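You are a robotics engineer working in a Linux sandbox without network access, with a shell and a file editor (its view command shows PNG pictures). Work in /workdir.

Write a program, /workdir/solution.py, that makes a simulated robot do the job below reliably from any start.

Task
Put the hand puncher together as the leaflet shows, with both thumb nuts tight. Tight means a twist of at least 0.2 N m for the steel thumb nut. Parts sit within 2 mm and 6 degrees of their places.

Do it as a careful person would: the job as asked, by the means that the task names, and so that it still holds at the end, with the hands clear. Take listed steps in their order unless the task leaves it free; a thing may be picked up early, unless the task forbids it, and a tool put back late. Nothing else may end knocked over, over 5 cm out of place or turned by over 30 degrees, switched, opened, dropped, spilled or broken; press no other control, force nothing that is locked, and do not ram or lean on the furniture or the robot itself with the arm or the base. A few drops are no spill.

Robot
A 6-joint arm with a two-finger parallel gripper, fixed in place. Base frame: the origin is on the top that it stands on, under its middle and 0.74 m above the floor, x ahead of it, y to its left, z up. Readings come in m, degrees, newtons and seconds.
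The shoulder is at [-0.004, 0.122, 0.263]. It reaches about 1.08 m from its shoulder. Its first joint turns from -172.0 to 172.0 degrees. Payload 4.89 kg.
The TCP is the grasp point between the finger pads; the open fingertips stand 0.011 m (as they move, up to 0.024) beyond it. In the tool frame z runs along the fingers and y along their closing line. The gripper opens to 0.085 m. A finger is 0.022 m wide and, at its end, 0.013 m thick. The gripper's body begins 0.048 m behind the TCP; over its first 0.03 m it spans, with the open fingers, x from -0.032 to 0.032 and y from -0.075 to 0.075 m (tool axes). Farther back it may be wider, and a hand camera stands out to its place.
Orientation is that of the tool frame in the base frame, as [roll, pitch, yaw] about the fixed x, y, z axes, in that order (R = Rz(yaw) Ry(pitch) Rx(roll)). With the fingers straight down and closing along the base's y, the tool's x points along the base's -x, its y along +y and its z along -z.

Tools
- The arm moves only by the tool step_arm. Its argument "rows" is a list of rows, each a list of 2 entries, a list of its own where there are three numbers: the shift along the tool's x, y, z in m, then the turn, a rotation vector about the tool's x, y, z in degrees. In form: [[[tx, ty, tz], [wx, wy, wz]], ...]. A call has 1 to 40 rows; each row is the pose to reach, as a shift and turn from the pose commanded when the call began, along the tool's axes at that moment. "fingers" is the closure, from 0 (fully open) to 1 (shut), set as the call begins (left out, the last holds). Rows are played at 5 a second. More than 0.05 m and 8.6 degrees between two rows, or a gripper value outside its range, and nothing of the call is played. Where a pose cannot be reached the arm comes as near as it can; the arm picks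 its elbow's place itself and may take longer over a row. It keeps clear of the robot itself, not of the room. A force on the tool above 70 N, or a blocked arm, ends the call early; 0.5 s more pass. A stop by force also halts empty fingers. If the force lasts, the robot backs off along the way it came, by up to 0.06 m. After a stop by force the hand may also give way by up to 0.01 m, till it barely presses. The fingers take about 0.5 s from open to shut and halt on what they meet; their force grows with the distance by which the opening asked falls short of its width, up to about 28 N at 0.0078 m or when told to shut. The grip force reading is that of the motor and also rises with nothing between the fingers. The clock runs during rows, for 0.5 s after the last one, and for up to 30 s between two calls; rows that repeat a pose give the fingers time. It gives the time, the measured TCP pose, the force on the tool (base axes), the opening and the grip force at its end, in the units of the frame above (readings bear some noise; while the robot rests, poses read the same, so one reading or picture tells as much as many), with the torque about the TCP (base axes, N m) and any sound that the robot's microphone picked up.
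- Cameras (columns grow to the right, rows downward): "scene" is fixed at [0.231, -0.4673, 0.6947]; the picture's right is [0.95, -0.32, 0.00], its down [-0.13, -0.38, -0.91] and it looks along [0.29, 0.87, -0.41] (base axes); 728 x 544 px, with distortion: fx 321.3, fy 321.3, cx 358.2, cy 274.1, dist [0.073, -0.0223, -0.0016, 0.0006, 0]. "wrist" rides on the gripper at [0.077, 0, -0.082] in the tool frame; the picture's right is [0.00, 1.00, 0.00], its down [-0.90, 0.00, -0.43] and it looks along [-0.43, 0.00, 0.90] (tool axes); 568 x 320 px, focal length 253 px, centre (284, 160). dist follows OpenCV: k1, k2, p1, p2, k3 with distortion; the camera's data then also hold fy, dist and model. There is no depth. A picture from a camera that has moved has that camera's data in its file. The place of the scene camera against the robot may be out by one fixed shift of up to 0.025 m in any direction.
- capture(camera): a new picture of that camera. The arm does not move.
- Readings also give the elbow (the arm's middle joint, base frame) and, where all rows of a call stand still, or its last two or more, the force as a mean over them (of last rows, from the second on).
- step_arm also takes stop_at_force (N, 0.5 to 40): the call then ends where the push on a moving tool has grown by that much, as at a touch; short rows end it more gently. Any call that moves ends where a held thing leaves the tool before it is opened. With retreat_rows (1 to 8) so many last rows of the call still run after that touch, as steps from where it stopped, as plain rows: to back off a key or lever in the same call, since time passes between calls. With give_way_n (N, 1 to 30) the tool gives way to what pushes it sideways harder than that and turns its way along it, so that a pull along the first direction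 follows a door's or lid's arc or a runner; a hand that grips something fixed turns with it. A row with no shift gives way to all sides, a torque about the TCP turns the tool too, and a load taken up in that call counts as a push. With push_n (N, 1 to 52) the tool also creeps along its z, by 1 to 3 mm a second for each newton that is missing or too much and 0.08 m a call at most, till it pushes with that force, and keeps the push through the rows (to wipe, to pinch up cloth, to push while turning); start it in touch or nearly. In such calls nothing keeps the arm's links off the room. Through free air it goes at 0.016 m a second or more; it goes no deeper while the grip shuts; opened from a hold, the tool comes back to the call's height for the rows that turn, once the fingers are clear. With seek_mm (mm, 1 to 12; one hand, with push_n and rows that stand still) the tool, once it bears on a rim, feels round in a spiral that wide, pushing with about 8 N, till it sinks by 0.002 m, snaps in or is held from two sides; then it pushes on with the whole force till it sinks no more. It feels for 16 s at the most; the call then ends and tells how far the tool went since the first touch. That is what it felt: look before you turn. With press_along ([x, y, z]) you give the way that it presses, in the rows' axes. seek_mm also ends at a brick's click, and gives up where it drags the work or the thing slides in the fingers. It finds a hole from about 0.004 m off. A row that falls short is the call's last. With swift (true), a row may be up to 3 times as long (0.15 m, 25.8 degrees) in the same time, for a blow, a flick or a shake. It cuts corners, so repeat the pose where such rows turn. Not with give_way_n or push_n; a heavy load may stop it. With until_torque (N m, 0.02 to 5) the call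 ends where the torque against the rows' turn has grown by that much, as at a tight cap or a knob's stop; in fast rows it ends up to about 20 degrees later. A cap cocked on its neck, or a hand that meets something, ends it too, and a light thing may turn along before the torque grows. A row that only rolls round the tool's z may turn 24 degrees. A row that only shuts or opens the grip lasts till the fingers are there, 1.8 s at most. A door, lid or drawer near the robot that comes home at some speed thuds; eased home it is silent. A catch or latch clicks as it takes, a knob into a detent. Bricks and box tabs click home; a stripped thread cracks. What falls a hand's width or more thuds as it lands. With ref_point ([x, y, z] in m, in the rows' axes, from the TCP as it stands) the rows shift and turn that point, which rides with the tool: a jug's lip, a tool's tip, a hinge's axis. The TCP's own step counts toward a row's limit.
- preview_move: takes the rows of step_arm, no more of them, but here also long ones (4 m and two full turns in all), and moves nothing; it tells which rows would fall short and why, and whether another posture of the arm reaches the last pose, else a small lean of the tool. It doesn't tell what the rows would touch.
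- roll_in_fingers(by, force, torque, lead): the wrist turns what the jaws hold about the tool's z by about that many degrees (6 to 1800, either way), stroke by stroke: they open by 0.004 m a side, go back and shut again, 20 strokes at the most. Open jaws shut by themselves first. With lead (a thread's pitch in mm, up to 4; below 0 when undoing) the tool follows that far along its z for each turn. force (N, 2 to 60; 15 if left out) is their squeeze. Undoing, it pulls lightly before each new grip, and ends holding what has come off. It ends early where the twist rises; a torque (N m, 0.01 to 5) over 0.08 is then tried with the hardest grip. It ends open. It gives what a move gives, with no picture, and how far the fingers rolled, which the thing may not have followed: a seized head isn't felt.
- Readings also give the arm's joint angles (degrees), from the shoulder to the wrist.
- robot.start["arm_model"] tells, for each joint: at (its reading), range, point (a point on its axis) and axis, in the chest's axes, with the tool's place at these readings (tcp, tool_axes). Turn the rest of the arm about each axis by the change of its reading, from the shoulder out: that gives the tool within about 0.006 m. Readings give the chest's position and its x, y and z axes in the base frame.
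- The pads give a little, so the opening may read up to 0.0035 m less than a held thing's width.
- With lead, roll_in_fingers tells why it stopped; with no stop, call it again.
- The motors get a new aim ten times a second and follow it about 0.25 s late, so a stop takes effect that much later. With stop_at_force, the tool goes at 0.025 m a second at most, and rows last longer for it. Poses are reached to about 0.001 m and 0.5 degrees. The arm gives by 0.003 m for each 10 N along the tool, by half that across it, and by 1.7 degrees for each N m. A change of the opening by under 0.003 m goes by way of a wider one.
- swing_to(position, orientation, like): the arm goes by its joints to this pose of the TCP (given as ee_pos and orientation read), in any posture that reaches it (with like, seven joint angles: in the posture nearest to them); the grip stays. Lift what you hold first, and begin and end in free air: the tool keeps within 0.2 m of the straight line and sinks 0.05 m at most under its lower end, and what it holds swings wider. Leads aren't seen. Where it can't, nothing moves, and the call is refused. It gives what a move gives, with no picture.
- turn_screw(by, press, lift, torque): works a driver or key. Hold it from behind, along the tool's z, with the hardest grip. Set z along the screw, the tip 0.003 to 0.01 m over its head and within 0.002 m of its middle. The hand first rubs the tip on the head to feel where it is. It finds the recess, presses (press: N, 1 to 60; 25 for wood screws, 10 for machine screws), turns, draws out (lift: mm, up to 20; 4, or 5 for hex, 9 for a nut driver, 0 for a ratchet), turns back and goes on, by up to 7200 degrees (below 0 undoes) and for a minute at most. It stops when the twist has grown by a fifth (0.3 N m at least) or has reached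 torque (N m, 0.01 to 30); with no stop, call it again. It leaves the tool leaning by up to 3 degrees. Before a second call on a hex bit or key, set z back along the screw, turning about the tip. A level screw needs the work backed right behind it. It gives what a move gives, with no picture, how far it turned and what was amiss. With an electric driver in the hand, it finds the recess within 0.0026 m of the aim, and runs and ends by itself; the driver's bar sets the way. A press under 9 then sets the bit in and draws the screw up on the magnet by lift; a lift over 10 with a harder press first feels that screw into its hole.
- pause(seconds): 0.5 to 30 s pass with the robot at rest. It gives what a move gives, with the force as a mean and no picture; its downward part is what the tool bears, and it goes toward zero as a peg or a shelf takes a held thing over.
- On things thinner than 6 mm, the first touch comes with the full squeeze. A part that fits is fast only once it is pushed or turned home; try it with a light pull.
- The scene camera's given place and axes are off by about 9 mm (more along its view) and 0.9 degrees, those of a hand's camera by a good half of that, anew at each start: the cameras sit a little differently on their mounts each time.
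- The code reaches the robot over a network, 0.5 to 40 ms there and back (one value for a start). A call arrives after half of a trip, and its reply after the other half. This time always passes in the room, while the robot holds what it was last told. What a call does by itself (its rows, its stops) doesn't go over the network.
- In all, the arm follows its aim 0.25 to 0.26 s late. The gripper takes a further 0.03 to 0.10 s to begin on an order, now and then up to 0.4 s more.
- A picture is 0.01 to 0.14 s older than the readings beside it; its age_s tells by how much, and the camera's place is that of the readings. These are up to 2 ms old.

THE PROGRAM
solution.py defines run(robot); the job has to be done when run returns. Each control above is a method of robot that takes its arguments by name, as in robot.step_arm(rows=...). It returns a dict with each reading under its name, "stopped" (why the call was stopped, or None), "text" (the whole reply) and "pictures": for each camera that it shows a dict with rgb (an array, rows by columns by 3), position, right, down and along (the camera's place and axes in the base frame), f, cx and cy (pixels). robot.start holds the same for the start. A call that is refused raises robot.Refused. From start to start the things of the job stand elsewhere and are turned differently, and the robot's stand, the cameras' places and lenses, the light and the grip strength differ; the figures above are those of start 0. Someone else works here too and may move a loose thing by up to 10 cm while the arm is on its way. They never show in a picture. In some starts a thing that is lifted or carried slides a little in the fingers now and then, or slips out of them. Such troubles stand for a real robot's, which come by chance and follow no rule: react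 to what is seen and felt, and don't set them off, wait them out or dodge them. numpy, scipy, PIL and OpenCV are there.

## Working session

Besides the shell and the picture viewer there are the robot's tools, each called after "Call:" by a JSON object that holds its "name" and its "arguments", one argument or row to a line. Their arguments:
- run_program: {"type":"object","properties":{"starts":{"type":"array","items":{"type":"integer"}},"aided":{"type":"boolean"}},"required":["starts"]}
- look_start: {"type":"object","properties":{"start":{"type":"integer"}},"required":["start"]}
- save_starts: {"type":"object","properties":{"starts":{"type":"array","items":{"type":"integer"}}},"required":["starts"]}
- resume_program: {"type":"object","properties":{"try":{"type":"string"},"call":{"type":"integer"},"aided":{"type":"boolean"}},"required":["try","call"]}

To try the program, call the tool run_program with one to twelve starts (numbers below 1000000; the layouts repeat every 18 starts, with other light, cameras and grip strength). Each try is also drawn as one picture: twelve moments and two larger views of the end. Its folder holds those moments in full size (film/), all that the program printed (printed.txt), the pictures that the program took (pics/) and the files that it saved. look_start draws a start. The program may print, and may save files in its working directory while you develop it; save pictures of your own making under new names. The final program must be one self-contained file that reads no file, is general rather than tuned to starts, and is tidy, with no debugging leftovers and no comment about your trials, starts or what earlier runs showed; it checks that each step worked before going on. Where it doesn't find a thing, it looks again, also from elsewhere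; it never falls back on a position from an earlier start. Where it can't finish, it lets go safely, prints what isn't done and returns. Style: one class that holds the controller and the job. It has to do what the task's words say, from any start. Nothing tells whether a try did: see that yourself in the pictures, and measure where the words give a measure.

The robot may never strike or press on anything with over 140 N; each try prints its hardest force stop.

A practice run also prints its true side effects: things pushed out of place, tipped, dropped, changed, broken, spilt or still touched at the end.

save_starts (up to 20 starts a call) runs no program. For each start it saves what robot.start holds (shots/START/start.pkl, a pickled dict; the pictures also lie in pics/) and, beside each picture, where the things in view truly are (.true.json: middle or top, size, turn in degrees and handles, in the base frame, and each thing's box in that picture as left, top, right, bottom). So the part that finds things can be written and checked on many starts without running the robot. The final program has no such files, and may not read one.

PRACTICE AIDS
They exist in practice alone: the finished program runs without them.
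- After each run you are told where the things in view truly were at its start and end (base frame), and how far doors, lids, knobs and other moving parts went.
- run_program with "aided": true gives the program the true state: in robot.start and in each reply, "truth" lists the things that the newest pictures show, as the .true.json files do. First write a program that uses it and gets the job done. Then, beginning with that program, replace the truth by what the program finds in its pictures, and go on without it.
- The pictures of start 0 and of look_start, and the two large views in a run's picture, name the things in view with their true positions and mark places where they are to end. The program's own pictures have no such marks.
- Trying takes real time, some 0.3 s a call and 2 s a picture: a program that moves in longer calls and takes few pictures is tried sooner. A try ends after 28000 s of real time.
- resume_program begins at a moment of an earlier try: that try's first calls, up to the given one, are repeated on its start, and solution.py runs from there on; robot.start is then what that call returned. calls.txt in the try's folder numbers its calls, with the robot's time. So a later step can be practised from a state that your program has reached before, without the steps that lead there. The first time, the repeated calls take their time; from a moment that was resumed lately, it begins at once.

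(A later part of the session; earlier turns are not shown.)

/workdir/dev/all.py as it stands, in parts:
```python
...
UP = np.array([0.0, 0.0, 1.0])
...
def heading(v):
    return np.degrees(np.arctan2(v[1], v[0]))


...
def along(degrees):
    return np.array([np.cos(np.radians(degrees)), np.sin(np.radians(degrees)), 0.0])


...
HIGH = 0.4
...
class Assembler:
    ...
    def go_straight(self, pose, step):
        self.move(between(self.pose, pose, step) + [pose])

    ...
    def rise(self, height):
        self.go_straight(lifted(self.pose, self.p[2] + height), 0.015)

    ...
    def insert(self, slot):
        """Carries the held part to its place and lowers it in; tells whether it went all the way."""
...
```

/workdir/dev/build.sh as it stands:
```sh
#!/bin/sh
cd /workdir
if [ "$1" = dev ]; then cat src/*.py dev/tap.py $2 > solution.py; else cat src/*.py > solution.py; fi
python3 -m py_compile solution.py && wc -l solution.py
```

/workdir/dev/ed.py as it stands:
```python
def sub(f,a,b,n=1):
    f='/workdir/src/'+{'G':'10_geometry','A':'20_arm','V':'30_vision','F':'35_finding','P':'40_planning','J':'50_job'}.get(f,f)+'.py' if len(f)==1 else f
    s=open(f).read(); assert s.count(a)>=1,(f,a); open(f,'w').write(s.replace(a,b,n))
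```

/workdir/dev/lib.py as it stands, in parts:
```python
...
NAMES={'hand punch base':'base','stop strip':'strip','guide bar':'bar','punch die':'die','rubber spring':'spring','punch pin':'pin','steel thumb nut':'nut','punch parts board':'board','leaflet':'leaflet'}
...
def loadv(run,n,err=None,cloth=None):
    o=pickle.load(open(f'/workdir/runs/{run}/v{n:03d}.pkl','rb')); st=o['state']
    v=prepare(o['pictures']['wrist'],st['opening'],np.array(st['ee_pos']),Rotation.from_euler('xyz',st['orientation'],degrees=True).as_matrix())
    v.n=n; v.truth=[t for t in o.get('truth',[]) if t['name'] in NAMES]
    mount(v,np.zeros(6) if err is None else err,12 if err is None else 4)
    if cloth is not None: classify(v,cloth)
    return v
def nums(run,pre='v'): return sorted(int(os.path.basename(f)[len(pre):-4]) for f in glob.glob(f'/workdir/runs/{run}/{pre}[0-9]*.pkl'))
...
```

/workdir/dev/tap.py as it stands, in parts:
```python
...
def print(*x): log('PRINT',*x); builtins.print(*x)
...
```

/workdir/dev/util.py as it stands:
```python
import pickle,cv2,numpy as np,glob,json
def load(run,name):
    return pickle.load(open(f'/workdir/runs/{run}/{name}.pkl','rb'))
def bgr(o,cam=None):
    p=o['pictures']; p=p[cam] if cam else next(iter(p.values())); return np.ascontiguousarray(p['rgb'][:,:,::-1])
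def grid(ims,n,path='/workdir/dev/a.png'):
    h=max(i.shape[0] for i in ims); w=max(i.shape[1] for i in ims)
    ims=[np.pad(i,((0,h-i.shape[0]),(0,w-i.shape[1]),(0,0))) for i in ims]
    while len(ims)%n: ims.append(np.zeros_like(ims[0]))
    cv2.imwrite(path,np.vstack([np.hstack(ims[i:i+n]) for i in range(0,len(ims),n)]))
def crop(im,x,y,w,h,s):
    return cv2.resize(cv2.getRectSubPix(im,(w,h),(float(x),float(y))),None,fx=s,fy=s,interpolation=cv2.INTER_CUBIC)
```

```bash
cd /workdir/dev && cat > /tmp/e.py <<'E'
from ed import sub
sub('J','''            self.rise(HIGH - self.p[2])
''','''            self.rise(HIGH - self.p[2])
            self.go_straight((0.5 * along(heading(self.p) / 2) + HIGH * UP, self.R), 0.04)
''')
E
PYTHONPATH=. python3 /tmp/e.py; cd ..; grep -h -A9 "pick support.*open 2[5-6]" runs/039_start166/log.txt | cut -c1-170 | head -50; echo; sed -n '/^#19[5-9]/,/^#22/p' runs/039_start164/log.txt | cut -c1-250 | head -20; echo;  sed -n '/^#7[0-9] /,/^#11[0-9]/p' runs/039_start173/log.txt | cut -c1-250 | head -30; grep -c set_down runs/039*/log.txt; grep -h "lower_into" runs/039*/log.txt | cut -d' ' -f3- | sort | awk '{print}' | wc -l
```

```text
#208 428s pick support 0.66 open 26.5 cpu0
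#208 428s     route 1 6 11 11 11 13 43 65 70
#211 437s see_held [ 0.02 -0.09 -0.34] [ 0.    0.47 -0.  ] model: nut t0/1 d[-0.0 0.3 0.0] open 26.5 cpu0
#211 437s locate_base support 0.97 base t0/0 d[-0.2 -0.6 -0.1] y0.1 cpu0
#215 446s     step_arm seek None  [-1.  -0.2  3.4]
#216 448s lower_into True [ 0.04 -1.19  6.75] cpu0
#217 516s     roll_in_fingers  None 1170.0 [0.3 0.1 0.3]
#218 588s     roll_in_fingers  the twist at the wrist rose to the torque asked for 904.0 [ 0.1 -1.   0.9]
#224 595s locate_base support 0.93 base t0/0 d[0.2 0.1 -0.1] y0.6 cpu0
#224 595s seated ok | support 0.80 colour 0.89 nut t1/0 d[0.6 -0.4 -1.0] off [ 0.86 -0.2  -1.38] cpu0

#198 445s locate_base support 0.91 base t0/0 d[-0.1 0.2 -0.1] y0.2 cpu0
#198 445s seated ok | support 0.84 colour 0.98 bar t1/0 d[0.2 0.1 -0.1] y0.3 off [-0.03 -0.92 -0.05] cpu0
#202 452s inspect nut 0.69 t0/0 d[-0.7 -0.4 -0.7] r0.67 cpu1
#202 452s choose_grasp direct True lean 0 slant 0 open 41 cost 0.07 cpu0
#208 464s PRINT Setback: the nut is not between the fingers.
#217 480s overview base t0/0 d[0.7 -1.3 -0.1] y0.3, board 0.79 t0/0 d[-1.0 0.6 -0.5] y0.0, leaflet 0.85 t0/0 d[-0.5 -2.2 -0.5] y0.3 cpu1
#221 486s locate_base support 0.93 base t0/0 d[0.1 0.0 -0.1] y-0.0 cpu0

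#72 159s locate_base support 0.96 base t0/0 d[-0.2 -0.2 -0.1] y0.2 cpu0
#72 159s seated ok | support 0.86 colour 0.76 die t0/0 d[-0.4 0.2 0.1] off [ 0.46 -0.35  0.19] cpu0
#76 167s inspect die 0.44 t0/0 d[-0.1 -0.2 -0.5] r0.83 cpu1
#76 167s choose_grasp direct True lean 0 slant 0 open 36 cost 0.09 cpu0
#82 180s PRINT Setback: the die is not between the fingers.
#91 193s overview base t0/0 d[-0.6 0.7 -0.1] y0.4, board 0.76 t0/0 d[0.1 1.3 -0.5] y0.2, leaflet 0.88 t0/0 d[0.9 -3.2 -0.5] y-0.1 cpu1
#95 201s locate_base support 0.91 base t0/0 d[-0.1 0.1 -0.1] y0.2 cpu0
#95 201s seated None | support 0.42 colour 0.00 !!die t0/0 d[-36.3 60.0 0.1] off [-0.38  0.94  0.17] cpu0
#99 206s locate_base support 0.92 base t0/0 d[-0.6 0.4 -0.1] y0.2 cpu0
#99 206s seated ok | support 0.87 colour 0.78 die t2/0 d[-1.1 0.9 -0.9] off [-0.2  -0.03 -0.83] cpu0
#127 241s survey board 0.79 t0/0 d[-0.1 0.8 -0.5] y0.1, leaflet 0.89 t0/0 d[0.9 -3.5 -0.5] y-0.1, strip 0.91 t0/0 d[0.5 0.1 -0.5] y0.2, bar 0.87 t0/0 d[-0.2 0.1 0.0] y0.1, spring 0.89 t0/0 d[0.2 0.4 0.0], die 0.88 t1/0 d[0.3 0.2 0.9], spring 0.86 t0/
#131 279s inspect die 0.90 t0/0 d[0.4 0.5 -0.5] r0.78 cpu1
#131 279s choose_grasp direct True lean 0 slant 0 open 36 cost 0.17 cpu1
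#139 294s see_held [-0.03 -0.03 -1.04] [-0.   -0.97 -0.  ] model: die t0/0 d[0.4 0.3 -0.4] open 21.4 cpu0
#139 294s pick support 0.56 open 21.4 cpu0
#139 294s     route 11 16 20 13 11 11 11 11 11 29 35
#142 304s see_held [ 0.18  0.04 -1.79] [ 0.   -1.21  0.  ] model: die t0/0 d[0.2 0.1 -0.2] open 21.4 cpu0
#142 304s locate_base support 0.96 base t0/0 d[-0.1 -0.5 -0.1] y0.2 cpu0
#146 315s     step_arm seek stopped in row 2: it sank and bears again, or is held from two sides;   [1.6 1.  0.2]
#147 316s lower_into True [-0.68  0.34 -0.36] cpu0
#154 326s locate_base support 0.94 base t0/0 d[-0.1 -0.3 -0.1] y0.2 cpu0
#154 326s seated ok | support 0.87 colour 0.58 die t1/0 d[0.0 -0.3 0.2] off [0.   0.21 0.26] cpu0
#158 333s inspect nut 0.79 t0/0 d[0.1 -0.8 -0.7] r1.08 cpu1
#158 333s choose_grasp direct False lean 36 slant 36 open 41 cost 1.42 cpu1
#166 347s see_held [-0.37 -0.05  0.69] [-0.01 -0.48 -0.01] model: nut t0/0 d[-1.1 0.1 -0.6] open 26.6 cpu0
#166 347s pick support 0.71 open 26.6 cpu0
#166 347s     route 2 9 20 20 21 20 23 33 33 26 25 12 11 11 10
#171 364s set_down at [ 606.41 -335.5    -0.06] tilt 0 low -0.1 cpu2
#176 373s inspect nut 0.78 t0/0 d[0.2 -0.9 -0.7] r1.08 cpu1
#176 373s choose_grasp direct False lean 36 slant 36 open 41 cost 1.47 cpu1
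runs/039_start164/log.txt:3
runs/039_start166/log.txt:1
runs/039_start170/log.txt:1
runs/039_start172/log.txt:0
runs/039_start173/log.txt:4
runs/039_start176/log.txt:4
50
```

```bash
cd /workdir && cat > /tmp/t.py <<'E'
import sys; sys.path.insert(0,'/workdir/dev')
from lib import *
ims=[]
for run,ns in (('039_start173',(74,76,82)),('039_start164',(200,202,208))):
    for n in ns:
        k=min(nums(run),key=lambda k:abs(k-n)); v=loadv(run,k); print(run,k,[(t['name'],np.round(t['centre'],3)) for t in v.truth if NAMES[t['name']] in('die','nut')])
        ims.append(np.ascontiguousarray(v.rgb[:,:,::-1]))
cv2.imwrite('/workdir/dev/a.png',np.vstack([np.hstack([ims[i],ims[i+3]]) for i in range(3)]))
E
python3 /tmp/t.py; grep -h -B3 -A2 "roll_in_fingers" runs/039_start1{64,70,73,76}/log.txt | grep -v "locate_base\|seated\|^--\|route" | cut -c1-130 | head -90
```

```text
039_start173 74 [('punch die', array([ 0.699, -0.442,  0.018])), ('punch die', array([ 0.456, -0.288,  0.02 ])), ('steel thumb nut', array([ 0.835, -0.688,  0.008])), ('steel thumb nut', array([ 0.902, -0.601,  0.008]))]
039_start173 76 [('punch die', array([ 0.643, -0.434,  0.018])), ('punch die', array([ 0.456, -0.288,  0.02 ])), ('steel thumb nut', array([ 0.835, -0.688,  0.008])), ('steel thumb nut', array([ 0.902, -0.601,  0.008]))]
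039_start173 82 [('punch die', array([ 0.643, -0.434,  0.018])), ('punch die', array([ 0.456, -0.288,  0.02 ])), ('steel thumb nut', array([ 0.835, -0.688,  0.008])), ('steel thumb nut', array([ 0.902, -0.601,  0.008]))]
039_start164 200 [('punch die', array([ 0.557, -0.214,  0.02 ])), ('punch die', array([ 0.505, -0.17 ,  0.02 ])), ('steel thumb nut', array([ 0.584, -0.334,  0.008])), ('steel thumb nut', array([ 0.696, -0.242,  0.008]))]
039_start164 202 [('punch die', array([ 0.557, -0.214,  0.02 ])), ('punch die', array([ 0.505, -0.17 ,  0.02 ])), ('steel thumb nut', array([ 0.584, -0.334,  0.008])), ('steel thumb nut', array([ 0.696, -0.242,  0.008]))]
039_start164 208 [('punch die', array([ 0.557, -0.214,  0.02 ])), ('punch die', array([ 0.505, -0.17 ,  0.02 ])), ('steel thumb nut', array([ 0.572, -0.392,  0.008])), ('steel thumb nut', array([ 0.696, -0.242,  0.008]))]
#275 591s     step_arm seek None  [2.  2.9 2.1]
#276 592s lower_into True [-0.23  0.19  6.83] cpu0
#277 659s     roll_in_fingers  None 1140.0 [ 0.1  0.3 -0.1]
#278 733s     roll_in_fingers  the twist at the wrist rose to the torque asked for 928.0 [0.3 0.1 0. ]
#303 779s     step_arm seek None  [-0.6  1.4  2.4]
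#304 781s lower_into True [-0.57  0.25  6.88] cpu0
#305 843s     roll_in_fingers  None 1110.0 [ 0.  -0.7  0.1]
#306 916s     roll_in_fingers  the twist at the wrist rose to the torque asked for 954.0 [ 0.4  0.6 -0.5]
#322 949s     roll_in_fingers  the twist at the wrist rose to the torque asked for 2.0 [0.4 0.7 0.2]
#323 960s     roll_in_fingers  the twist at the wrist rose to the torque asked for 2.0 [-0.7  0.2 -0.7]
#339 993s     roll_in_fingers  the twist at the wrist rose to the torque asked for 2.0 [ 0.2 -0.9  1.5]
#340 1004s     roll_in_fingers  the twist at the wrist rose to the torque asked for 1.0 [-0.3  0.3  0.3]
#172 359s     step_arm seek None  [ 2.3 -3.5  1.7]
#173 360s lower_into True [ 0.54 -0.67  6.65] cpu0
#174 421s     roll_in_fingers  None 1100.0 [-0.3  0.   0.4]
#175 496s     roll_in_fingers  the twist at the wrist rose to the torque asked for 954.0 [ 0.6 -0.2  1.2]
#199 542s     step_arm seek None  [-2.9 -1.4  4.3]
#200 544s lower_into True [-0.7  -1.32  6.68] cpu0
#201 603s     roll_in_fingers  None 990.0 [ 0.6  0.4 -0.1]
#202 680s     roll_in_fingers  the twist at the wrist rose to the torque asked for 1080.0 [ 0.4 -0.3 -0.3]
#218 721s     roll_in_fingers  the twist at the wrist rose to the torque asked for 2.0 [-0.7  0.7  0.6]
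#219 731s     roll_in_fingers  the twist at the wrist rose to the torque asked for 1.0 [ 0.3 -0.8  0. ]
#235 765s     roll_in_fingers  the twist at the wrist rose to the torque asked for 2.0 [-0.1 -0.3 -1.2]
#236 776s     roll_in_fingers  the twist at the wrist rose to the torque asked for 2.0 [ 0.1 -0.3  1.2]
#284 606s     step_arm seek None  [ 0.  -3.5  1.4]
#285 607s lower_into True [-0.06 -0.85  7.19] cpu0
#286 668s     roll_in_fingers  None 1060.0 [ 1.1 -0.1  0.3]
#287 716s     roll_in_fingers  None 709.0 [-0.4  0.3 -0.1]
#312 766s     step_arm seek None  [ 0.  -2.9  2.8]
#313 768s lower_into True [ 0.07 -0.08  6.9 ] cpu0
#314 835s     roll_in_fingers  None 1120.0 [ 0.7  0.  -0.5]
#315 908s     roll_in_fingers  the twist at the wrist rose to the torque asked for 929.0 [ 0.5 -0.8  0.1]
#331 955s     roll_in_fingers  the twist at the wrist rose to the torque asked for 296.0 [-1.  -0.8  0. ]
#332 964s     roll_in_fingers  None 90.0 [-0.4  0.4 -0.1]
#333 981s     roll_in_fingers  the twist at the wrist rose to the torque asked for 2.0 [-0.1  0.3  0. ]
#349 1018s     roll_in_fingers  the twist at the wrist rose to the torque asked for 17.0 [ 0.5 -0.1  0.3]
#350 1027s     roll_in_fingers  None 90.0 [-0.4  0.2 -0.1]
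#351 1053s     roll_in_fingers  the twist at the wrist rose to the torque asked for 62.0 [ 0.8 -0.4  1.2]
#217 474s     step_arm seek None  [-0.5 -0.1  3. ]
#218 476s lower_into True [ 1.71 -0.76  7.02] cpu0
#219 543s     roll_in_fingers  None 1070.0 [-0.4  0.   0.1]
#220 617s     roll_in_fingers  the twist at the wrist rose to the torque asked for 1006.0 [-0.1  0.5  0.2]
#261 704s     step_arm seek None  [ 2.2 -0.7  2.1]
#262 706s lower_into True [0.37 0.15 6.85] cpu0
#263 775s     roll_in_fingers  None 1080.0 [ 0.5 -0.4  0.3]
#264 850s     roll_in_fingers  the twist at the wrist rose to the torque asked for 978.0 [-0.2 -0.5  0.2]
#280 882s     roll_in_fingers  the twist at the wrist rose to the torque asked for 2.0 [-0.6 -0.5 -0.1]
#281 894s     roll_in_fingers  the twist at the wrist rose to the torque asked for 1.0 [-0.7 -0.1 -0.2]
#297 926s     roll_in_fingers  the twist at the wrist rose to the torque asked for 1.0 [ 0.1 -0.9  0. ]
#298 938s     roll_in_fingers  the twist at the wrist rose to the torque asked for 21.0 [-0.4  1.4 -0.5]
```

View /workdir/dev/a.png

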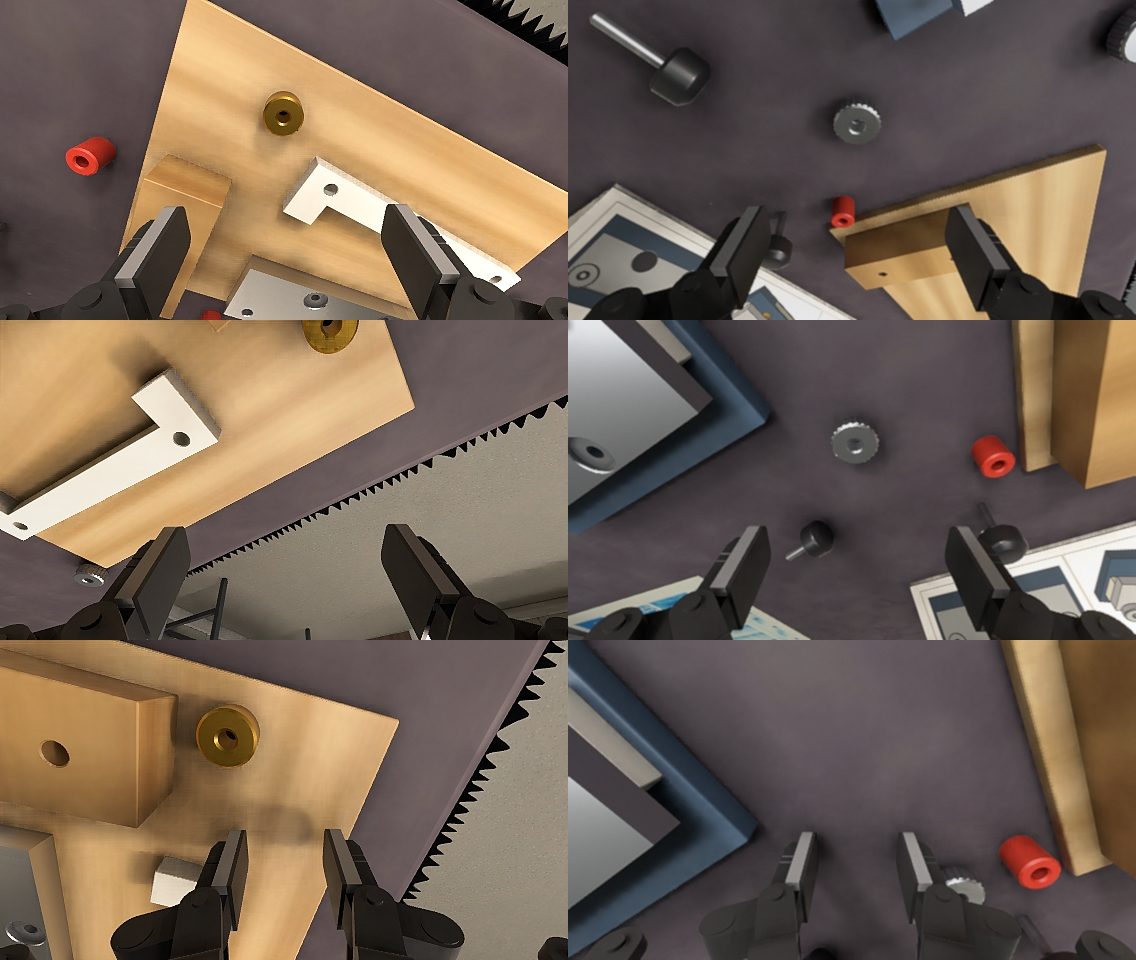

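```bash
cd /workdir && dev/build.sh dev
```

```text
1942 solution.py
```

Call:
{"name": "run_program", "arguments": {
  "starts": [172,1091,1054,165,167,168,169,171,174,175],
  "aided": true
}}

```text
start 172: the program ran to its end; ended at 1167 s after 425 calls; force stops 0; side effects: none; picture: runs/044_start172/film.png
truly, at the start (base frame, m): hand punch base middle [0.317, -0.317, 0.027], turned 157.0 degrees; stop strip middle [0.674, -0.615, 0.016], turned 136.0 degrees; guide bar middle [0.589, -0.719, 0.013], turned -55.0 degrees; punch die middle [0.66, -0.538, 0.018], turned -36.0 degrees; rubber spring middle [0.741, -0.608, 0.019], turned -41.0 degrees; punch pin middle [0.47, -0.651, 0.024], turned -24.0 degrees; punch die middle [0.646, -0.474, 0.018], turned -159.0 degrees; rubber spring middle [0.691, -0.696, 0.019], turned 102.0 degrees; punch pin middle [0.726, -0.544, 0.033], turned -178.0 degrees; steel thumb nut middle [0.763, -0.764, 0.008], turned -103.0 degrees; steel thumb nut middle [0.413, -0.442, 0.008], turned -99.0 degrees; plate cleaner cap middle [0.057, -0.721, 0.231], turned 150.0 degrees; plate cleaner flip lid middle [0.042, -0.747, 0.254], turned to 125.0 degrees (shut 0.0, open 140.0); plate cleaner bottle middle [0.057, -0.721, 0.119], turned 150.0 degrees; large printing plate middle [-0.057, -0.447, 0.0], turned 135.0 degrees
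truly, at the end (base frame, m): hand punch base middle [0.317, -0.315, 0.027], turned 156.0 degrees; stop strip middle [0.312, -0.326, 0.024], turned 156.0 degrees; guide bar middle [0.315, -0.318, 0.038], turned 156.0 degrees; punch pin middle [0.354, -0.315, 0.056], turned -27.0 degrees; punch pin middle [0.291, -0.288, 0.056], turned 159.0 degrees; steel thumb nut middle [0.237, -0.304, 0.052], turned -95.0 degrees; steel thumb nut middle [0.38, -0.367, 0.052], turned -49.0 degrees
truly, parts that move: plate cleaner flip lid turns from 0 (shut) to 140 (open) degrees: 125 at the start, 125 to 125 on the way, 125 at the end
Setback: the die is not where it was.
The hand puncher is assembled and both nuts are tight.

start 1091: the program ran to its end; ended at 1388 s after 493 calls; force stops 0; side effects: none; picture: runs/044_start1091/film.png
truly, at the start (base frame, m): hand punch base middle [0.425, -0.266, 0.027], turned 121.0 degrees; stop strip middle [0.753, -0.563, 0.016], turned -51.0 degrees; guide bar middle [0.685, -0.63, 0.016], turned 135.0 degrees; punch die middle [0.699, -0.442, 0.018], turned -55.0 degrees; rubber spring middle [0.566, -0.612, 0.01], turned -134.0 degrees; punch pin middle [0.625, -0.676, 0.024], turned -115.0 degrees; punch die middle [0.518, -0.524, 0.012], turned -135.0 degrees; rubber spring middle [0.575, -0.43, 0.01], turned -11.0 degrees; punch pin middle [0.465, -0.458, 0.024], turned -105.0 degrees; steel thumb nut middle [0.902, -0.601, 0.008], turned -96.0 degrees; plate cleaner flip lid middle [0.112, -0.676, 0.254], turned to 125.0 degrees (shut 0.0, open 140.0); plate cleaner cap middle [0.127, -0.651, 0.231], turned 150.0 degrees; plate cleaner bottle middle [0.127, -0.651, 0.119], turned 150.0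 degrees; large printing plate middle [0.013, -0.376, 0.0], turned 135.0 degrees
truly, at the end (base frame, m): hand punch base middle [0.424, -0.265, 0.027], turned 120.0 degrees; stop strip middle [0.412, -0.272, 0.024], turned 120.0 degrees; guide bar middle [0.421, -0.267, 0.038], turned 120.0 degrees; punch pin middle [0.419, -0.228, 0.056], turned -115.0 degrees; punch pin middle [0.454, -0.287, 0.056], turned -104.0 degrees; steel thumb nut middle [0.444, -0.344, 0.052], turned 131.0 degrees; steel thumb nut middle [0.365, -0.209, 0.052], turned -149.0 degrees
truly, parts that move: plate cleaner flip lid turns from 0 (shut) to 140 (open) degrees: 125 at the start, 125 to 125 on the way, 125 at the end
Setback: a nut did not come tight.
The hand puncher is assembled and both nuts are tight.

start 1054: the program ran to its end; ended at 1041 s after 360 calls; force stops 0; side effects: none; picture: runs/044_start1054/film.png
truly, at the start (base frame, m): hand punch base middle [0.317, -0.317, 0.027], turned 157.0 degrees; stop strip middle [0.674, -0.615, 0.016], turned 136.0 degrees; guide bar middle [0.589, -0.719, 0.013], turned -55.0 degrees; punch die middle [0.66, -0.538, 0.018], turned -36.0 degrees; rubber spring middle [0.741, -0.608, 0.019], turned -41.0 degrees; punch pin middle [0.47, -0.651, 0.024], turned -24.0 degrees; punch die middle [0.646, -0.474, 0.018], turned -159.0 degrees; rubber spring middle [0.691, -0.696, 0.019], turned 102.0 degrees; punch pin middle [0.726, -0.544, 0.033], turned -178.0 degrees; steel thumb nut middle [0.763, -0.764, 0.008], turned -103.0 degrees; steel thumb nut middle [0.413, -0.442, 0.008], turned -99.0 degrees; plate cleaner cap middle [0.057, -0.721, 0.231], turned 150.0 degrees; plate cleaner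 flip lid middle [0.042, -0.747, 0.254], turned to 125.0 degrees (shut 0.0, open 140.0); plate cleaner bottle middle [0.057, -0.721, 0.119], turned 150.0 degrees; large printing plate middle [-0.057, -0.447, 0.0], turned 135.0 degrees
truly, at the end (base frame, m): hand punch base middle [0.317, -0.314, 0.027], turned 156.0 degrees; stop strip middle [0.313, -0.327, 0.024], turned 156.0 degrees; guide bar middle [0.316, -0.318, 0.038], turned 156.0 degrees; rubber spring middle [0.354, -0.314, 0.052], turned -66.0 degrees; punch pin middle [0.354, -0.314, 0.056], turned -27.0 degrees; rubber spring middle [0.292, -0.287, 0.052], turned -160.0 degrees; punch pin middle [0.292, -0.288, 0.056], turned 159.0 degrees; steel thumb nut middle [0.237, -0.303, 0.052], turned -92.0 degrees; steel thumb nut middle [0.38, -0.366, 0.052], turned -128.0 degrees
truly, parts that move: plate cleaner flip lid turns from 0 (shut) to 140 (open) degrees: 125 at the start, 125 to 125 on the way, 125 at the end
The hand puncher is assembled and both nuts are tight.

start 165: the program ran to its end; ended at 1161 s after 434 calls; force stops 0; side effects: none; picture: runs/044_start165/film.png
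truly, at the start (base frame, m): hand punch base middle [0.445, 0.005, 0.027], turned -162.0 degrees; stop strip middle [0.93, 0.017, 0.016], turned 180.0 degrees; guide bar middle [0.965, -0.087, 0.016], turned 175.0 degrees; punch die middle [0.928, 0.065, 0.018], turned -64.0 degrees; rubber spring middle [0.739, 0.126, 0.01], turned -54.0 degrees; punch pin middle [0.906, 0.127, 0.024], turned 117.0 degrees; punch die middle [1.113, 0.048, 0.009], turned -151.0 degrees; rubber spring middle [0.64, 0.124, 0.01], turned -109.0 degrees; punch pin middle [0.636, -0.094, 0.024], turned -41.0 degrees; steel thumb nut middle [0.642, -0.006, 0.008], turned 168.0 degrees; steel thumb nut middle [0.762, -0.144, 0.008], turned -23.0 degrees; plate cleaner cap middle [0.55, -0.47, 0.231], turned -165.0 degrees; plate cleaner bottle middle [0.55, -0.47, 0.119], turned -165.0 degrees; large printing plate middle [0.276, -0.356, 0.0], turned -180.0 degrees; leaflet middle [0.875, -0.344, 0.133], turned 171.0 degrees
truly, at the end (base frame, m): hand punch base middle [0.443, 0.006, 0.027], turned -162.0 degrees; guide bar middle [0.445, 0.003, 0.038], turned -162.0 degrees; punch die middle [0.471, 0.031, 0.02], turned -78.0 degrees; rubber spring middle [0.407, 0.01, 0.052], turned -79.0 degrees; punch pin middle [0.407, 0.011, 0.056], turned 93.0 degrees; punch die middle [0.406, 0.01, 0.02], turned -127.0 degrees; rubber spring middle [0.471, 0.031, 0.052], turned -137.0 degrees; punch pin middle [0.471, 0.031, 0.056], turned -22.0 degrees; steel thumb nut middle [0.524, 0.009, 0.052], turned 135.0 degrees; steel thumb nut middle [0.376, -0.038, 0.052], turned -57.0 degrees
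truly, parts that move: plate cleaner flip lid turns from 0 (shut) to 140 (open) degrees: 125 at the start, 125 to 125 on the way, 125 at the end
Setback: the die is no longer in the fingers.
The hand puncher is assembled and both nuts are tight.

start 167: the program ran to its end; ended at 1181 s after 435 calls; force stops 0; side effects: none; picture: runs/044_start167/film.png
truly, at the start (base frame, m): hand punch base middle [0.546, 0.025, 0.027], turned -90.0 degrees; stop strip middle [1.054, 0.067, 0.012], turned -173.0 degrees; guide bar middle [0.929, -0.124, 0.012], turned -9.0 degrees; punch die middle [0.804, -0.114, 0.009], turned 95.0 degrees; rubber spring middle [0.866, 0.052, 0.019], turned 155.0 degrees; punch pin middle [0.776, -0.04, 0.033], turned -70.0 degrees; punch die middle [0.971, 0.009, 0.018], turned 83.0 degrees; rubber spring middle [0.836, -0.02, 0.019], turned 111.0 degrees; punch pin middle [0.639, -0.077, 0.024], turned 161.0 degrees; steel thumb nut middle [0.792, 0.052, 0.017], turned 72.0 degrees; steel thumb nut middle [0.911, -0.031, 0.017], turned 111.0 degrees
truly, at the end (base frame, m): hand punch base middle [0.543, 0.026, 0.027], turned -89.0 degrees; stop strip middle [0.555, 0.027, 0.025], turned -89.0 degrees; guide bar middle [0.546, 0.027, 0.038], turned -90.0 degrees; rubber spring middle [0.528, -0.007, 0.052], turned 145.0 degrees; punch pin middle [0.528, -0.007, 0.056], turned 5.0 degrees; rubber spring middle [0.528, 0.061, 0.052], turned 102.0 degrees; punch pin middle [0.528, 0.061, 0.056], turned 171.0 degrees; steel thumb nut middle [0.564, 0.104, 0.052], turned 61.0 degrees; steel thumb nut middle [0.566, -0.052, 0.052], turned 71.0 degrees
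truly, parts that move: plate cleaner flip lid turns from 0 (shut) to 140 (open) degrees: 125 at the start, 125 to 125 on the way, 125 at the end
Setback: something is in the way to the spring.
The hand puncher is assembled and both nuts are tight.

start 168: the program ran to its end; ended at 2229 s after 1000 calls; force stops 0; side effects: hp pin0 on the floor; picture: runs/044_start168/film.png
truly, at the start (base frame, m): hand punch base middle [0.486, -0.025, 0.027], turned 122.0 degrees; stop strip middle [0.953, 0.035, 0.016], turned -178.0 degrees; guide bar middle [0.955, -0.043, 0.016], turned -178.0 degrees; punch die middle [0.908, -0.14, 0.009], turned -157.0 degrees; rubber spring middle [0.724, 0.054, 0.01], turned -43.0 degrees; punch pin middle [0.7, 0.105, 0.024], turned 149.0 degrees; punch die middle [1.101, 0.108, 0.009], turned -56.0 degrees; rubber spring middle [0.61, 0.088, 0.01], turned -105.0 degrees; punch pin middle [0.768, -0.117, 0.024], turned -179.0 degrees; steel thumb nut middle [0.642, 0.041, 0.008], turned -143.0 degrees; steel thumb nut middle [0.853, -0.154, 0.008], turned -90.0 degrees; plate cleaner cap middle [0.55, -0.47, 0.231], turned -165.0 degrees
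truly, at the end (base frame, m): hand punch base middle [0.484, -0.025, 0.027], turned 121.0 degrees; stop strip middle [0.472, -0.031, 0.024], turned 121.0 degrees; guide bar middle [0.481, -0.027, 0.038], turned 121.0 degrees; rubber spring middle [0.478, 0.011, 0.052], turned -1.0 degrees; rubber spring middle [0.515, -0.047, 0.052], turned -122.0 degrees; punch pin middle [0.515, -0.047, 0.056], turned -178.0 degrees; steel thumb nut middle [0.505, -0.103, 0.052], turned -107.0 degrees; steel thumb nut middle [0.424, 0.03, 0.052], turned -114.0 degrees
truly, parts that move: plate cleaner flip lid turns from 0 (shut) to 140 (open) degrees: 125 at the start, 125 to 125 on the way, 125 at the end
Setback: the strip is not where it was.
Setback: the pin is not where it was.
Setback: no loose pin was found.
Setback: no loose pin was found.
Setback: the pin is not where it was.
Setback: no loose pin was found.
Setback: no loose pin was found.
Setback: the pin is not where it was.
Setback: the pin is not where it was.
Not done: fit a pin.

start 169: the program ran to its end; ended at 1076 s after 389 calls; force stops 0; side effects: none; picture: runs/044_start169/film.png
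truly, at the start (base frame, m): hand punch base middle [0.484, 0.069, 0.027], turned 16.0 degrees; stop strip middle [0.986, -0.139, 0.007], turned -178.0 degrees; guide bar middle [0.936, -0.038, 0.016], turned 176.0 degrees; punch die middle [0.742, 0.058, 0.012], turned -110.0 degrees; rubber spring middle [0.912, 0.034, 0.019], turned -71.0 degrees; punch pin middle [0.662, -0.028, 0.024], turned -137.0 degrees; punch die middle [1.113, 0.06, 0.009], turned -83.0 degrees; rubber spring middle [0.591, -0.144, 0.01], turned 102.0 degrees; punch pin middle [0.54, -0.05, 0.024], turned -72.0 degrees; steel thumb nut middle [0.719, -0.044, 0.008], turned -156.0 degrees; steel thumb nut middle [0.834, -0.127, 0.008], turned 2.0 degrees; plate cleaner cap middle [0.55, -0.47, 0.231], turned -165.0 degrees; large printing plate middle [0.275, -0.357, 0.0], turned -180.0 degrees
truly, at the end (base frame, m): hand punch base middle [0.483, 0.07, 0.027], turned 16.0 degrees; stop strip middle [0.479, 0.083, 0.025], turned 17.0 degrees; guide bar middle [0.482, 0.074, 0.038], turned 16.0 degrees; rubber spring middle [0.52, 0.067, 0.052], turned -76.0 degrees; punch pin middle [0.52, 0.067, 0.056], turned -121.0 degrees; rubber spring middle [0.455, 0.048, 0.052], turned 119.0 degrees; punch pin middle [0.454, 0.047, 0.056], turned -55.0 degrees; steel thumb nut middle [0.402, 0.069, 0.052], turned -79.0 degrees; steel thumb nut middle [0.552, 0.114, 0.052], turned 40.0 degrees
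truly, parts that move: plate cleaner flip lid turns from 0 (shut) to 140 (open) degrees: 125 at the start, 125 to 125 on the way, 125 at the end
The hand puncher is assembled and both nuts are tight.

start 171: the simulator could not run this start; take another

start 174: the program ran to its end; ended at 1473 s after 577 calls; force stops 0; side effects: none; picture: runs/044_start174/film.png
truly, at the start (base frame, m): hand punch base middle [0.492, -0.282, 0.027], turned -92.0 degrees; stop strip middle [0.741, -0.575, 0.016], turned 135.0 degrees; guide bar middle [0.685, -0.63, 0.016], turned 135.0 degrees; punch die middle [0.813, -0.719, 0.009], turned -87.0 degrees; rubber spring middle [0.653, -0.327, 0.01], turned -23.0 degrees; punch pin middle [0.611, -0.397, 0.024], turned 120.0 degrees; punch die middle [0.899, -0.598, 0.009], turned -25.0 degrees; rubber spring middle [0.495, -0.509, 0.01], turned 25.0 degrees; punch pin middle [0.55, -0.455, 0.024], turned -43.0 degrees; steel thumb nut middle [0.388, -0.424, 0.008], turned -33.0 degrees; steel thumb nut middle [0.509, -0.613, 0.008], turned 119.0 degrees
truly, at the end (base frame, m): hand punch base middle [0.49, -0.282, 0.027], turned -91.0 degrees; stop strip middle [0.502, -0.283, 0.024], turned -92.0 degrees; guide bar middle [0.493, -0.282, 0.038], turned -92.0 degrees; rubber spring middle [0.476, -0.247, 0.052], turned -37.0 degrees; punch pin middle [0.476, -0.247, 0.056], turned 129.0 degrees; punch pin middle [0.473, -0.316, 0.056], turned -35.0 degrees; steel thumb nut middle [0.514, -0.205, 0.052], turned -34.0 degrees; steel thumb nut middle [0.51, -0.36, 0.052], turned -32.0 degrees
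Setback: the die is no longer in the fingers.
Setback: the nut is no longer in the fingers.
Setback: the nut is no longer in the fingers.
The hand puncher is assembled and both nuts are tight.

start 175: the program ran to its end; ended at 1026 s after 368 calls; force stops 0; side effects: none; picture: runs/044_start175/film.png
truly, at the start (base frame, m): hand punch base middle [0.478, 0.027, 0.027], turned 42.0 degrees; stop strip middle [0.931, 0.037, 0.016], turned 178.0 degrees; guide bar middle [0.951, -0.036, 0.016], turned 1.0 degrees; punch die middle [0.847, -0.147, 0.009], turned 61.0 degrees; rubber spring middle [0.638, -0.143, 0.01], turned -33.0 degrees; punch pin middle [0.974, 0.109, 0.033], turned -98.0 degrees; punch die middle [1.103, 0.116, 0.009], turned 126.0 degrees; rubber spring middle [0.705, -0.092, 0.01], turned -36.0 degrees; punch pin middle [0.761, 0.119, 0.033], turned -27.0 degrees; steel thumb nut middle [0.676, -0.003, 0.008], turned 9.0 degrees; steel thumb nut middle [0.648, 0.11, 0.008], turned -179.0 degrees
truly, at the end (base frame, m): hand punch base middle [0.475, 0.028, 0.027], turned 42.0 degrees; stop strip middle [0.467, 0.038, 0.024], turned 43.0 degrees; guide bar middle [0.472, 0.03, 0.038], turned 42.0 degrees; rubber spring middle [0.46, -0.006, 0.052], turned -32.0 degrees; punch pin middle [0.51, 0.04, 0.056], turned -115.0 degrees; rubber spring middle [0.51, 0.04, 0.052], turned -35.0 degrees; punch pin middle [0.46, -0.006, 0.056], turned -44.0 degrees; steel thumb nut middle [0.518, 0.097, 0.052], turned 47.0 degrees; steel thumb nut middle [0.403, -0.008, 0.052], turned 136.0 degrees
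truly, parts that move: plate cleaner flip lid turns from 0 (shut) to 140 (open) degrees: 125 at the start, 125 to 125 on the way, 125 at the end
The hand puncher is assembled and both nuts are tight.
```

```bash
cd /workdir && python3 dev/sum.py 040 | grep -v survey
```

```text
(no output)
```

```bash
cd /workdir && python3 dev/sum.py 044 | grep -v survey; grep -n "pin" runs/044_start168/log.txt | cut -c1-200 | head -40
```

```text
1054 #179 511s seated ok | support 0.65 colour 0.95 nut t1/0 d[-0.2 -0.5 -0.5] off [-0.71 -0.44 -0.79] cpu0
1091 #280 921s PRINT Setback: a nut did not come tight.
165 #86 188s PRINT Setback: the die is no longer in the fingers.
167 #252 838s PRINT Setback: something is in the way to the spring.
167 #379 inspect pin 0.59 t95/93 d[0.8 -0.2 -0.4]
168 #69 150s     SOUND ['heard: thud, thud']
168 #103 214s PRINT Setback: the strip is not where it was.
168 #245 inspect nut 0.58 t4/0 d[1.3 1.0 0.2]
168 #245 634s choose_grasp None cpu8
168 #249 651s PRINT Setback: the pin is not where it was.
168 #468 1348s PRINT Setback: no loose pin was found.
168 #555 1502s PRINT Setback: no loose pin was found.
168 #644 1671s PRINT Setback: the pin is not where it was.
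168 #731 1792s PRINT Setback: no loose pin was found.
168 #816 1923s PRINT Setback: no loose pin was found.
168 #905 2078s PRINT Setback: the pin is not where it was.
168 #996 2220s PRINT Setback: the pin is not where it was.
168 #1000 2228s PRINT Not done: fit a pin.
172 #60 129s PRINT Setback: the die is not where it was.
174 #44 114s PRINT Setback: the die is no longer in the fingers.
174 #255 684s PRINT Setback: the nut is no longer in the fingers.
174 #309 796s PRINT Setback: the nut is no longer in the fingers.
3:#31 49s survey board 0.78 t0/0 d[0.6 0.0 -0.5] y0.0, leaflet 0.85 t0/0 d[1.9 -2.7 -0.5] y0.2, strip 0.90 t0/0 d[-0.0 -0.1 -0.5] y0.1, bar 0.82 t0/0 d[0.9 -0.9 0.0] y0.1, spring 0.90 t0/0 d[1.2 -0.5 
40:#153 284s survey board 0.80 t0/0 d[0.2 -0.1 -0.5] y-0.1, leaflet 0.81 t0/0 d[0.8 -2.8 -0.5] y0.2, strip 0.86 t0/0 d[0.9 -0.6 -0.5] y-0.3, bar 0.86 t0/0 d[0.5 -0.8 0.0] y-0.1, spring 0.92 t0/0 d[0.4
78:#249 651s PRINT Setback: the pin is not where it was.
84:#325 815s survey board 0.90 t0/0 d[0.5 -1.0 -0.5] y-0.0, leaflet 0.84 t0/0 d[1.7 -2.9 -0.5] y0.1, spring 0.90 t0/0 d[0.2 -0.2 0.0], spring 0.89 t0/0 d[0.3 0.4 0.0], nut 0.78 t0/0 d[0.7 -1.8 -0.7], 
134:#445 1302s inspect pin 0.80 t0/0 d[0.3 -0.2 0.3] r0.78 cpu1
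136:#453 1313s see_held [ 0.31  0.14 -1.89] [ 0.01 -0.49  0.  ] model: pin t0/0 d[-0.4 -0.2 0.3] open 28.1 cpu0
139:#456 1323s see_held [-0.73 -0.02  0.27] [-0.01  0.9   0.  ] model: pin t0/0 d[0.4 0.0 -0.2] open 28.1 cpu0
144:#468 1348s seated ok | support 0.83 colour 0.79 pin t2/0 d[0.5 -0.5 -0.5] off [ 1.49  0.23 -0.63] cpu0
145:#468 1348s PRINT Setback: no loose pin was found.
148:#481 1369s seated None | support 0.23 colour 0.16 !!pin t1/0 d[-35.3 58.0 -0.3] off [-0.49  0.62 -0.39] cpu0
150:#485 1374s seated ok | support 0.83 colour 0.83 pin t2/0 d[0.6 -0.6 0.2] off [-0.46 -0.85  0.14] cpu0
158:#555 1502s PRINT Setback: no loose pin was found.
161:#566 1536s seated None | support 0.23 colour 0.16 !!pin t1/0 d[-35.3 57.4 0.1] off [-0.66 -0.57  0.06] cpu0
163:#570 1541s seated ok | support 0.82 colour 0.86 pin t2/0 d[0.4 -0.7 0.5] off [-0.6  -0.81  0.41] cpu0
170:#640 1648s survey board 0.90 t0/0 d[0.5 -1.0 -0.5] y-0.0, leaflet 0.83 t0/0 d[0.4 -3.2 -0.5] y0.1, !!pin 0.41 t83/0 d[21.2 -54.1 -24.7] cpu31
171:#644 1671s PRINT Setback: the pin is not where it was.
174:#657 1693s seated None | support 0.24 colour 0.15 !!pin t0/0 d[-34.7 58.1 -0.3] off [ 0.13  0.57 -0.36] cpu0
176:#661 1698s seated ok | support 0.82 colour 0.85 pin t2/0 d[0.6 -0.5 0.2] off [-0.4  -0.82  0.12] cpu0
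184:#731 1792s PRINT Setback: no loose pin was found.
187:#742 1824s seated None | support 0.25 colour 0.15 !!pin t0/0 d[-35.1 58.3 -0.4] off [-0.08  0.96 -0.48] cpu0
189:#746 1829s seated ok | support 0.83 colour 0.84 pin t2/0 d[0.6 -0.4 0.0] off [-0.22 -0.39 -0.06] cpu0
197:#816 1923s PRINT Setback: no loose pin was found.
200:#827 1956s seated None | support 0.24 colour 0.15 !!pin t0/0 d[-35.3 58.1 -0.2] off [-0.13  0.53 -0.26] cpu0
202:#831 1961s seated ok | support 0.83 colour 0.86 pin t2/0 d[0.4 -0.6 0.3] off [-0.55 -0.79  0.17] cpu0
209:#901 2055s survey board 0.90 t0/0 d[0.5 -1.0 -0.5] y-0.0, leaflet 0.84 t0/0 d[0.5 -3.1 -0.5] y0.1, !!pin 0.50 t90/0 d[74.6 72.3 -10.4] cpu17
210:#905 2078s PRINT Setback: the pin is not where it was.
213:#918 2098s seated None | support 0.24 colour 0.16 !!pin t1/0 d[-34.9 58.2 0.8] off [0.48 0.68 0.74] cpu0
215:#922 2103s seated ok | support 0.80 colour 0.86 pin t2/0 d[0.3 -0.8 0.4] off [-0.67 -1.48  0.31] cpu0
222:#992 2197s survey board 0.90 t0/0 d[0.5 -1.0 -0.5] y-0.0, leaflet 0.84 t0/0 d[0.9 -3.0 -0.5] y0.1, !!pin 0.41 t82/0 d[31.6 -47.2 -25.0] cpu17
223:#996 2220s PRINT Setback: the pin is not where it was.
224:#1000 2228s PRINT Not done: fit a pin.
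```

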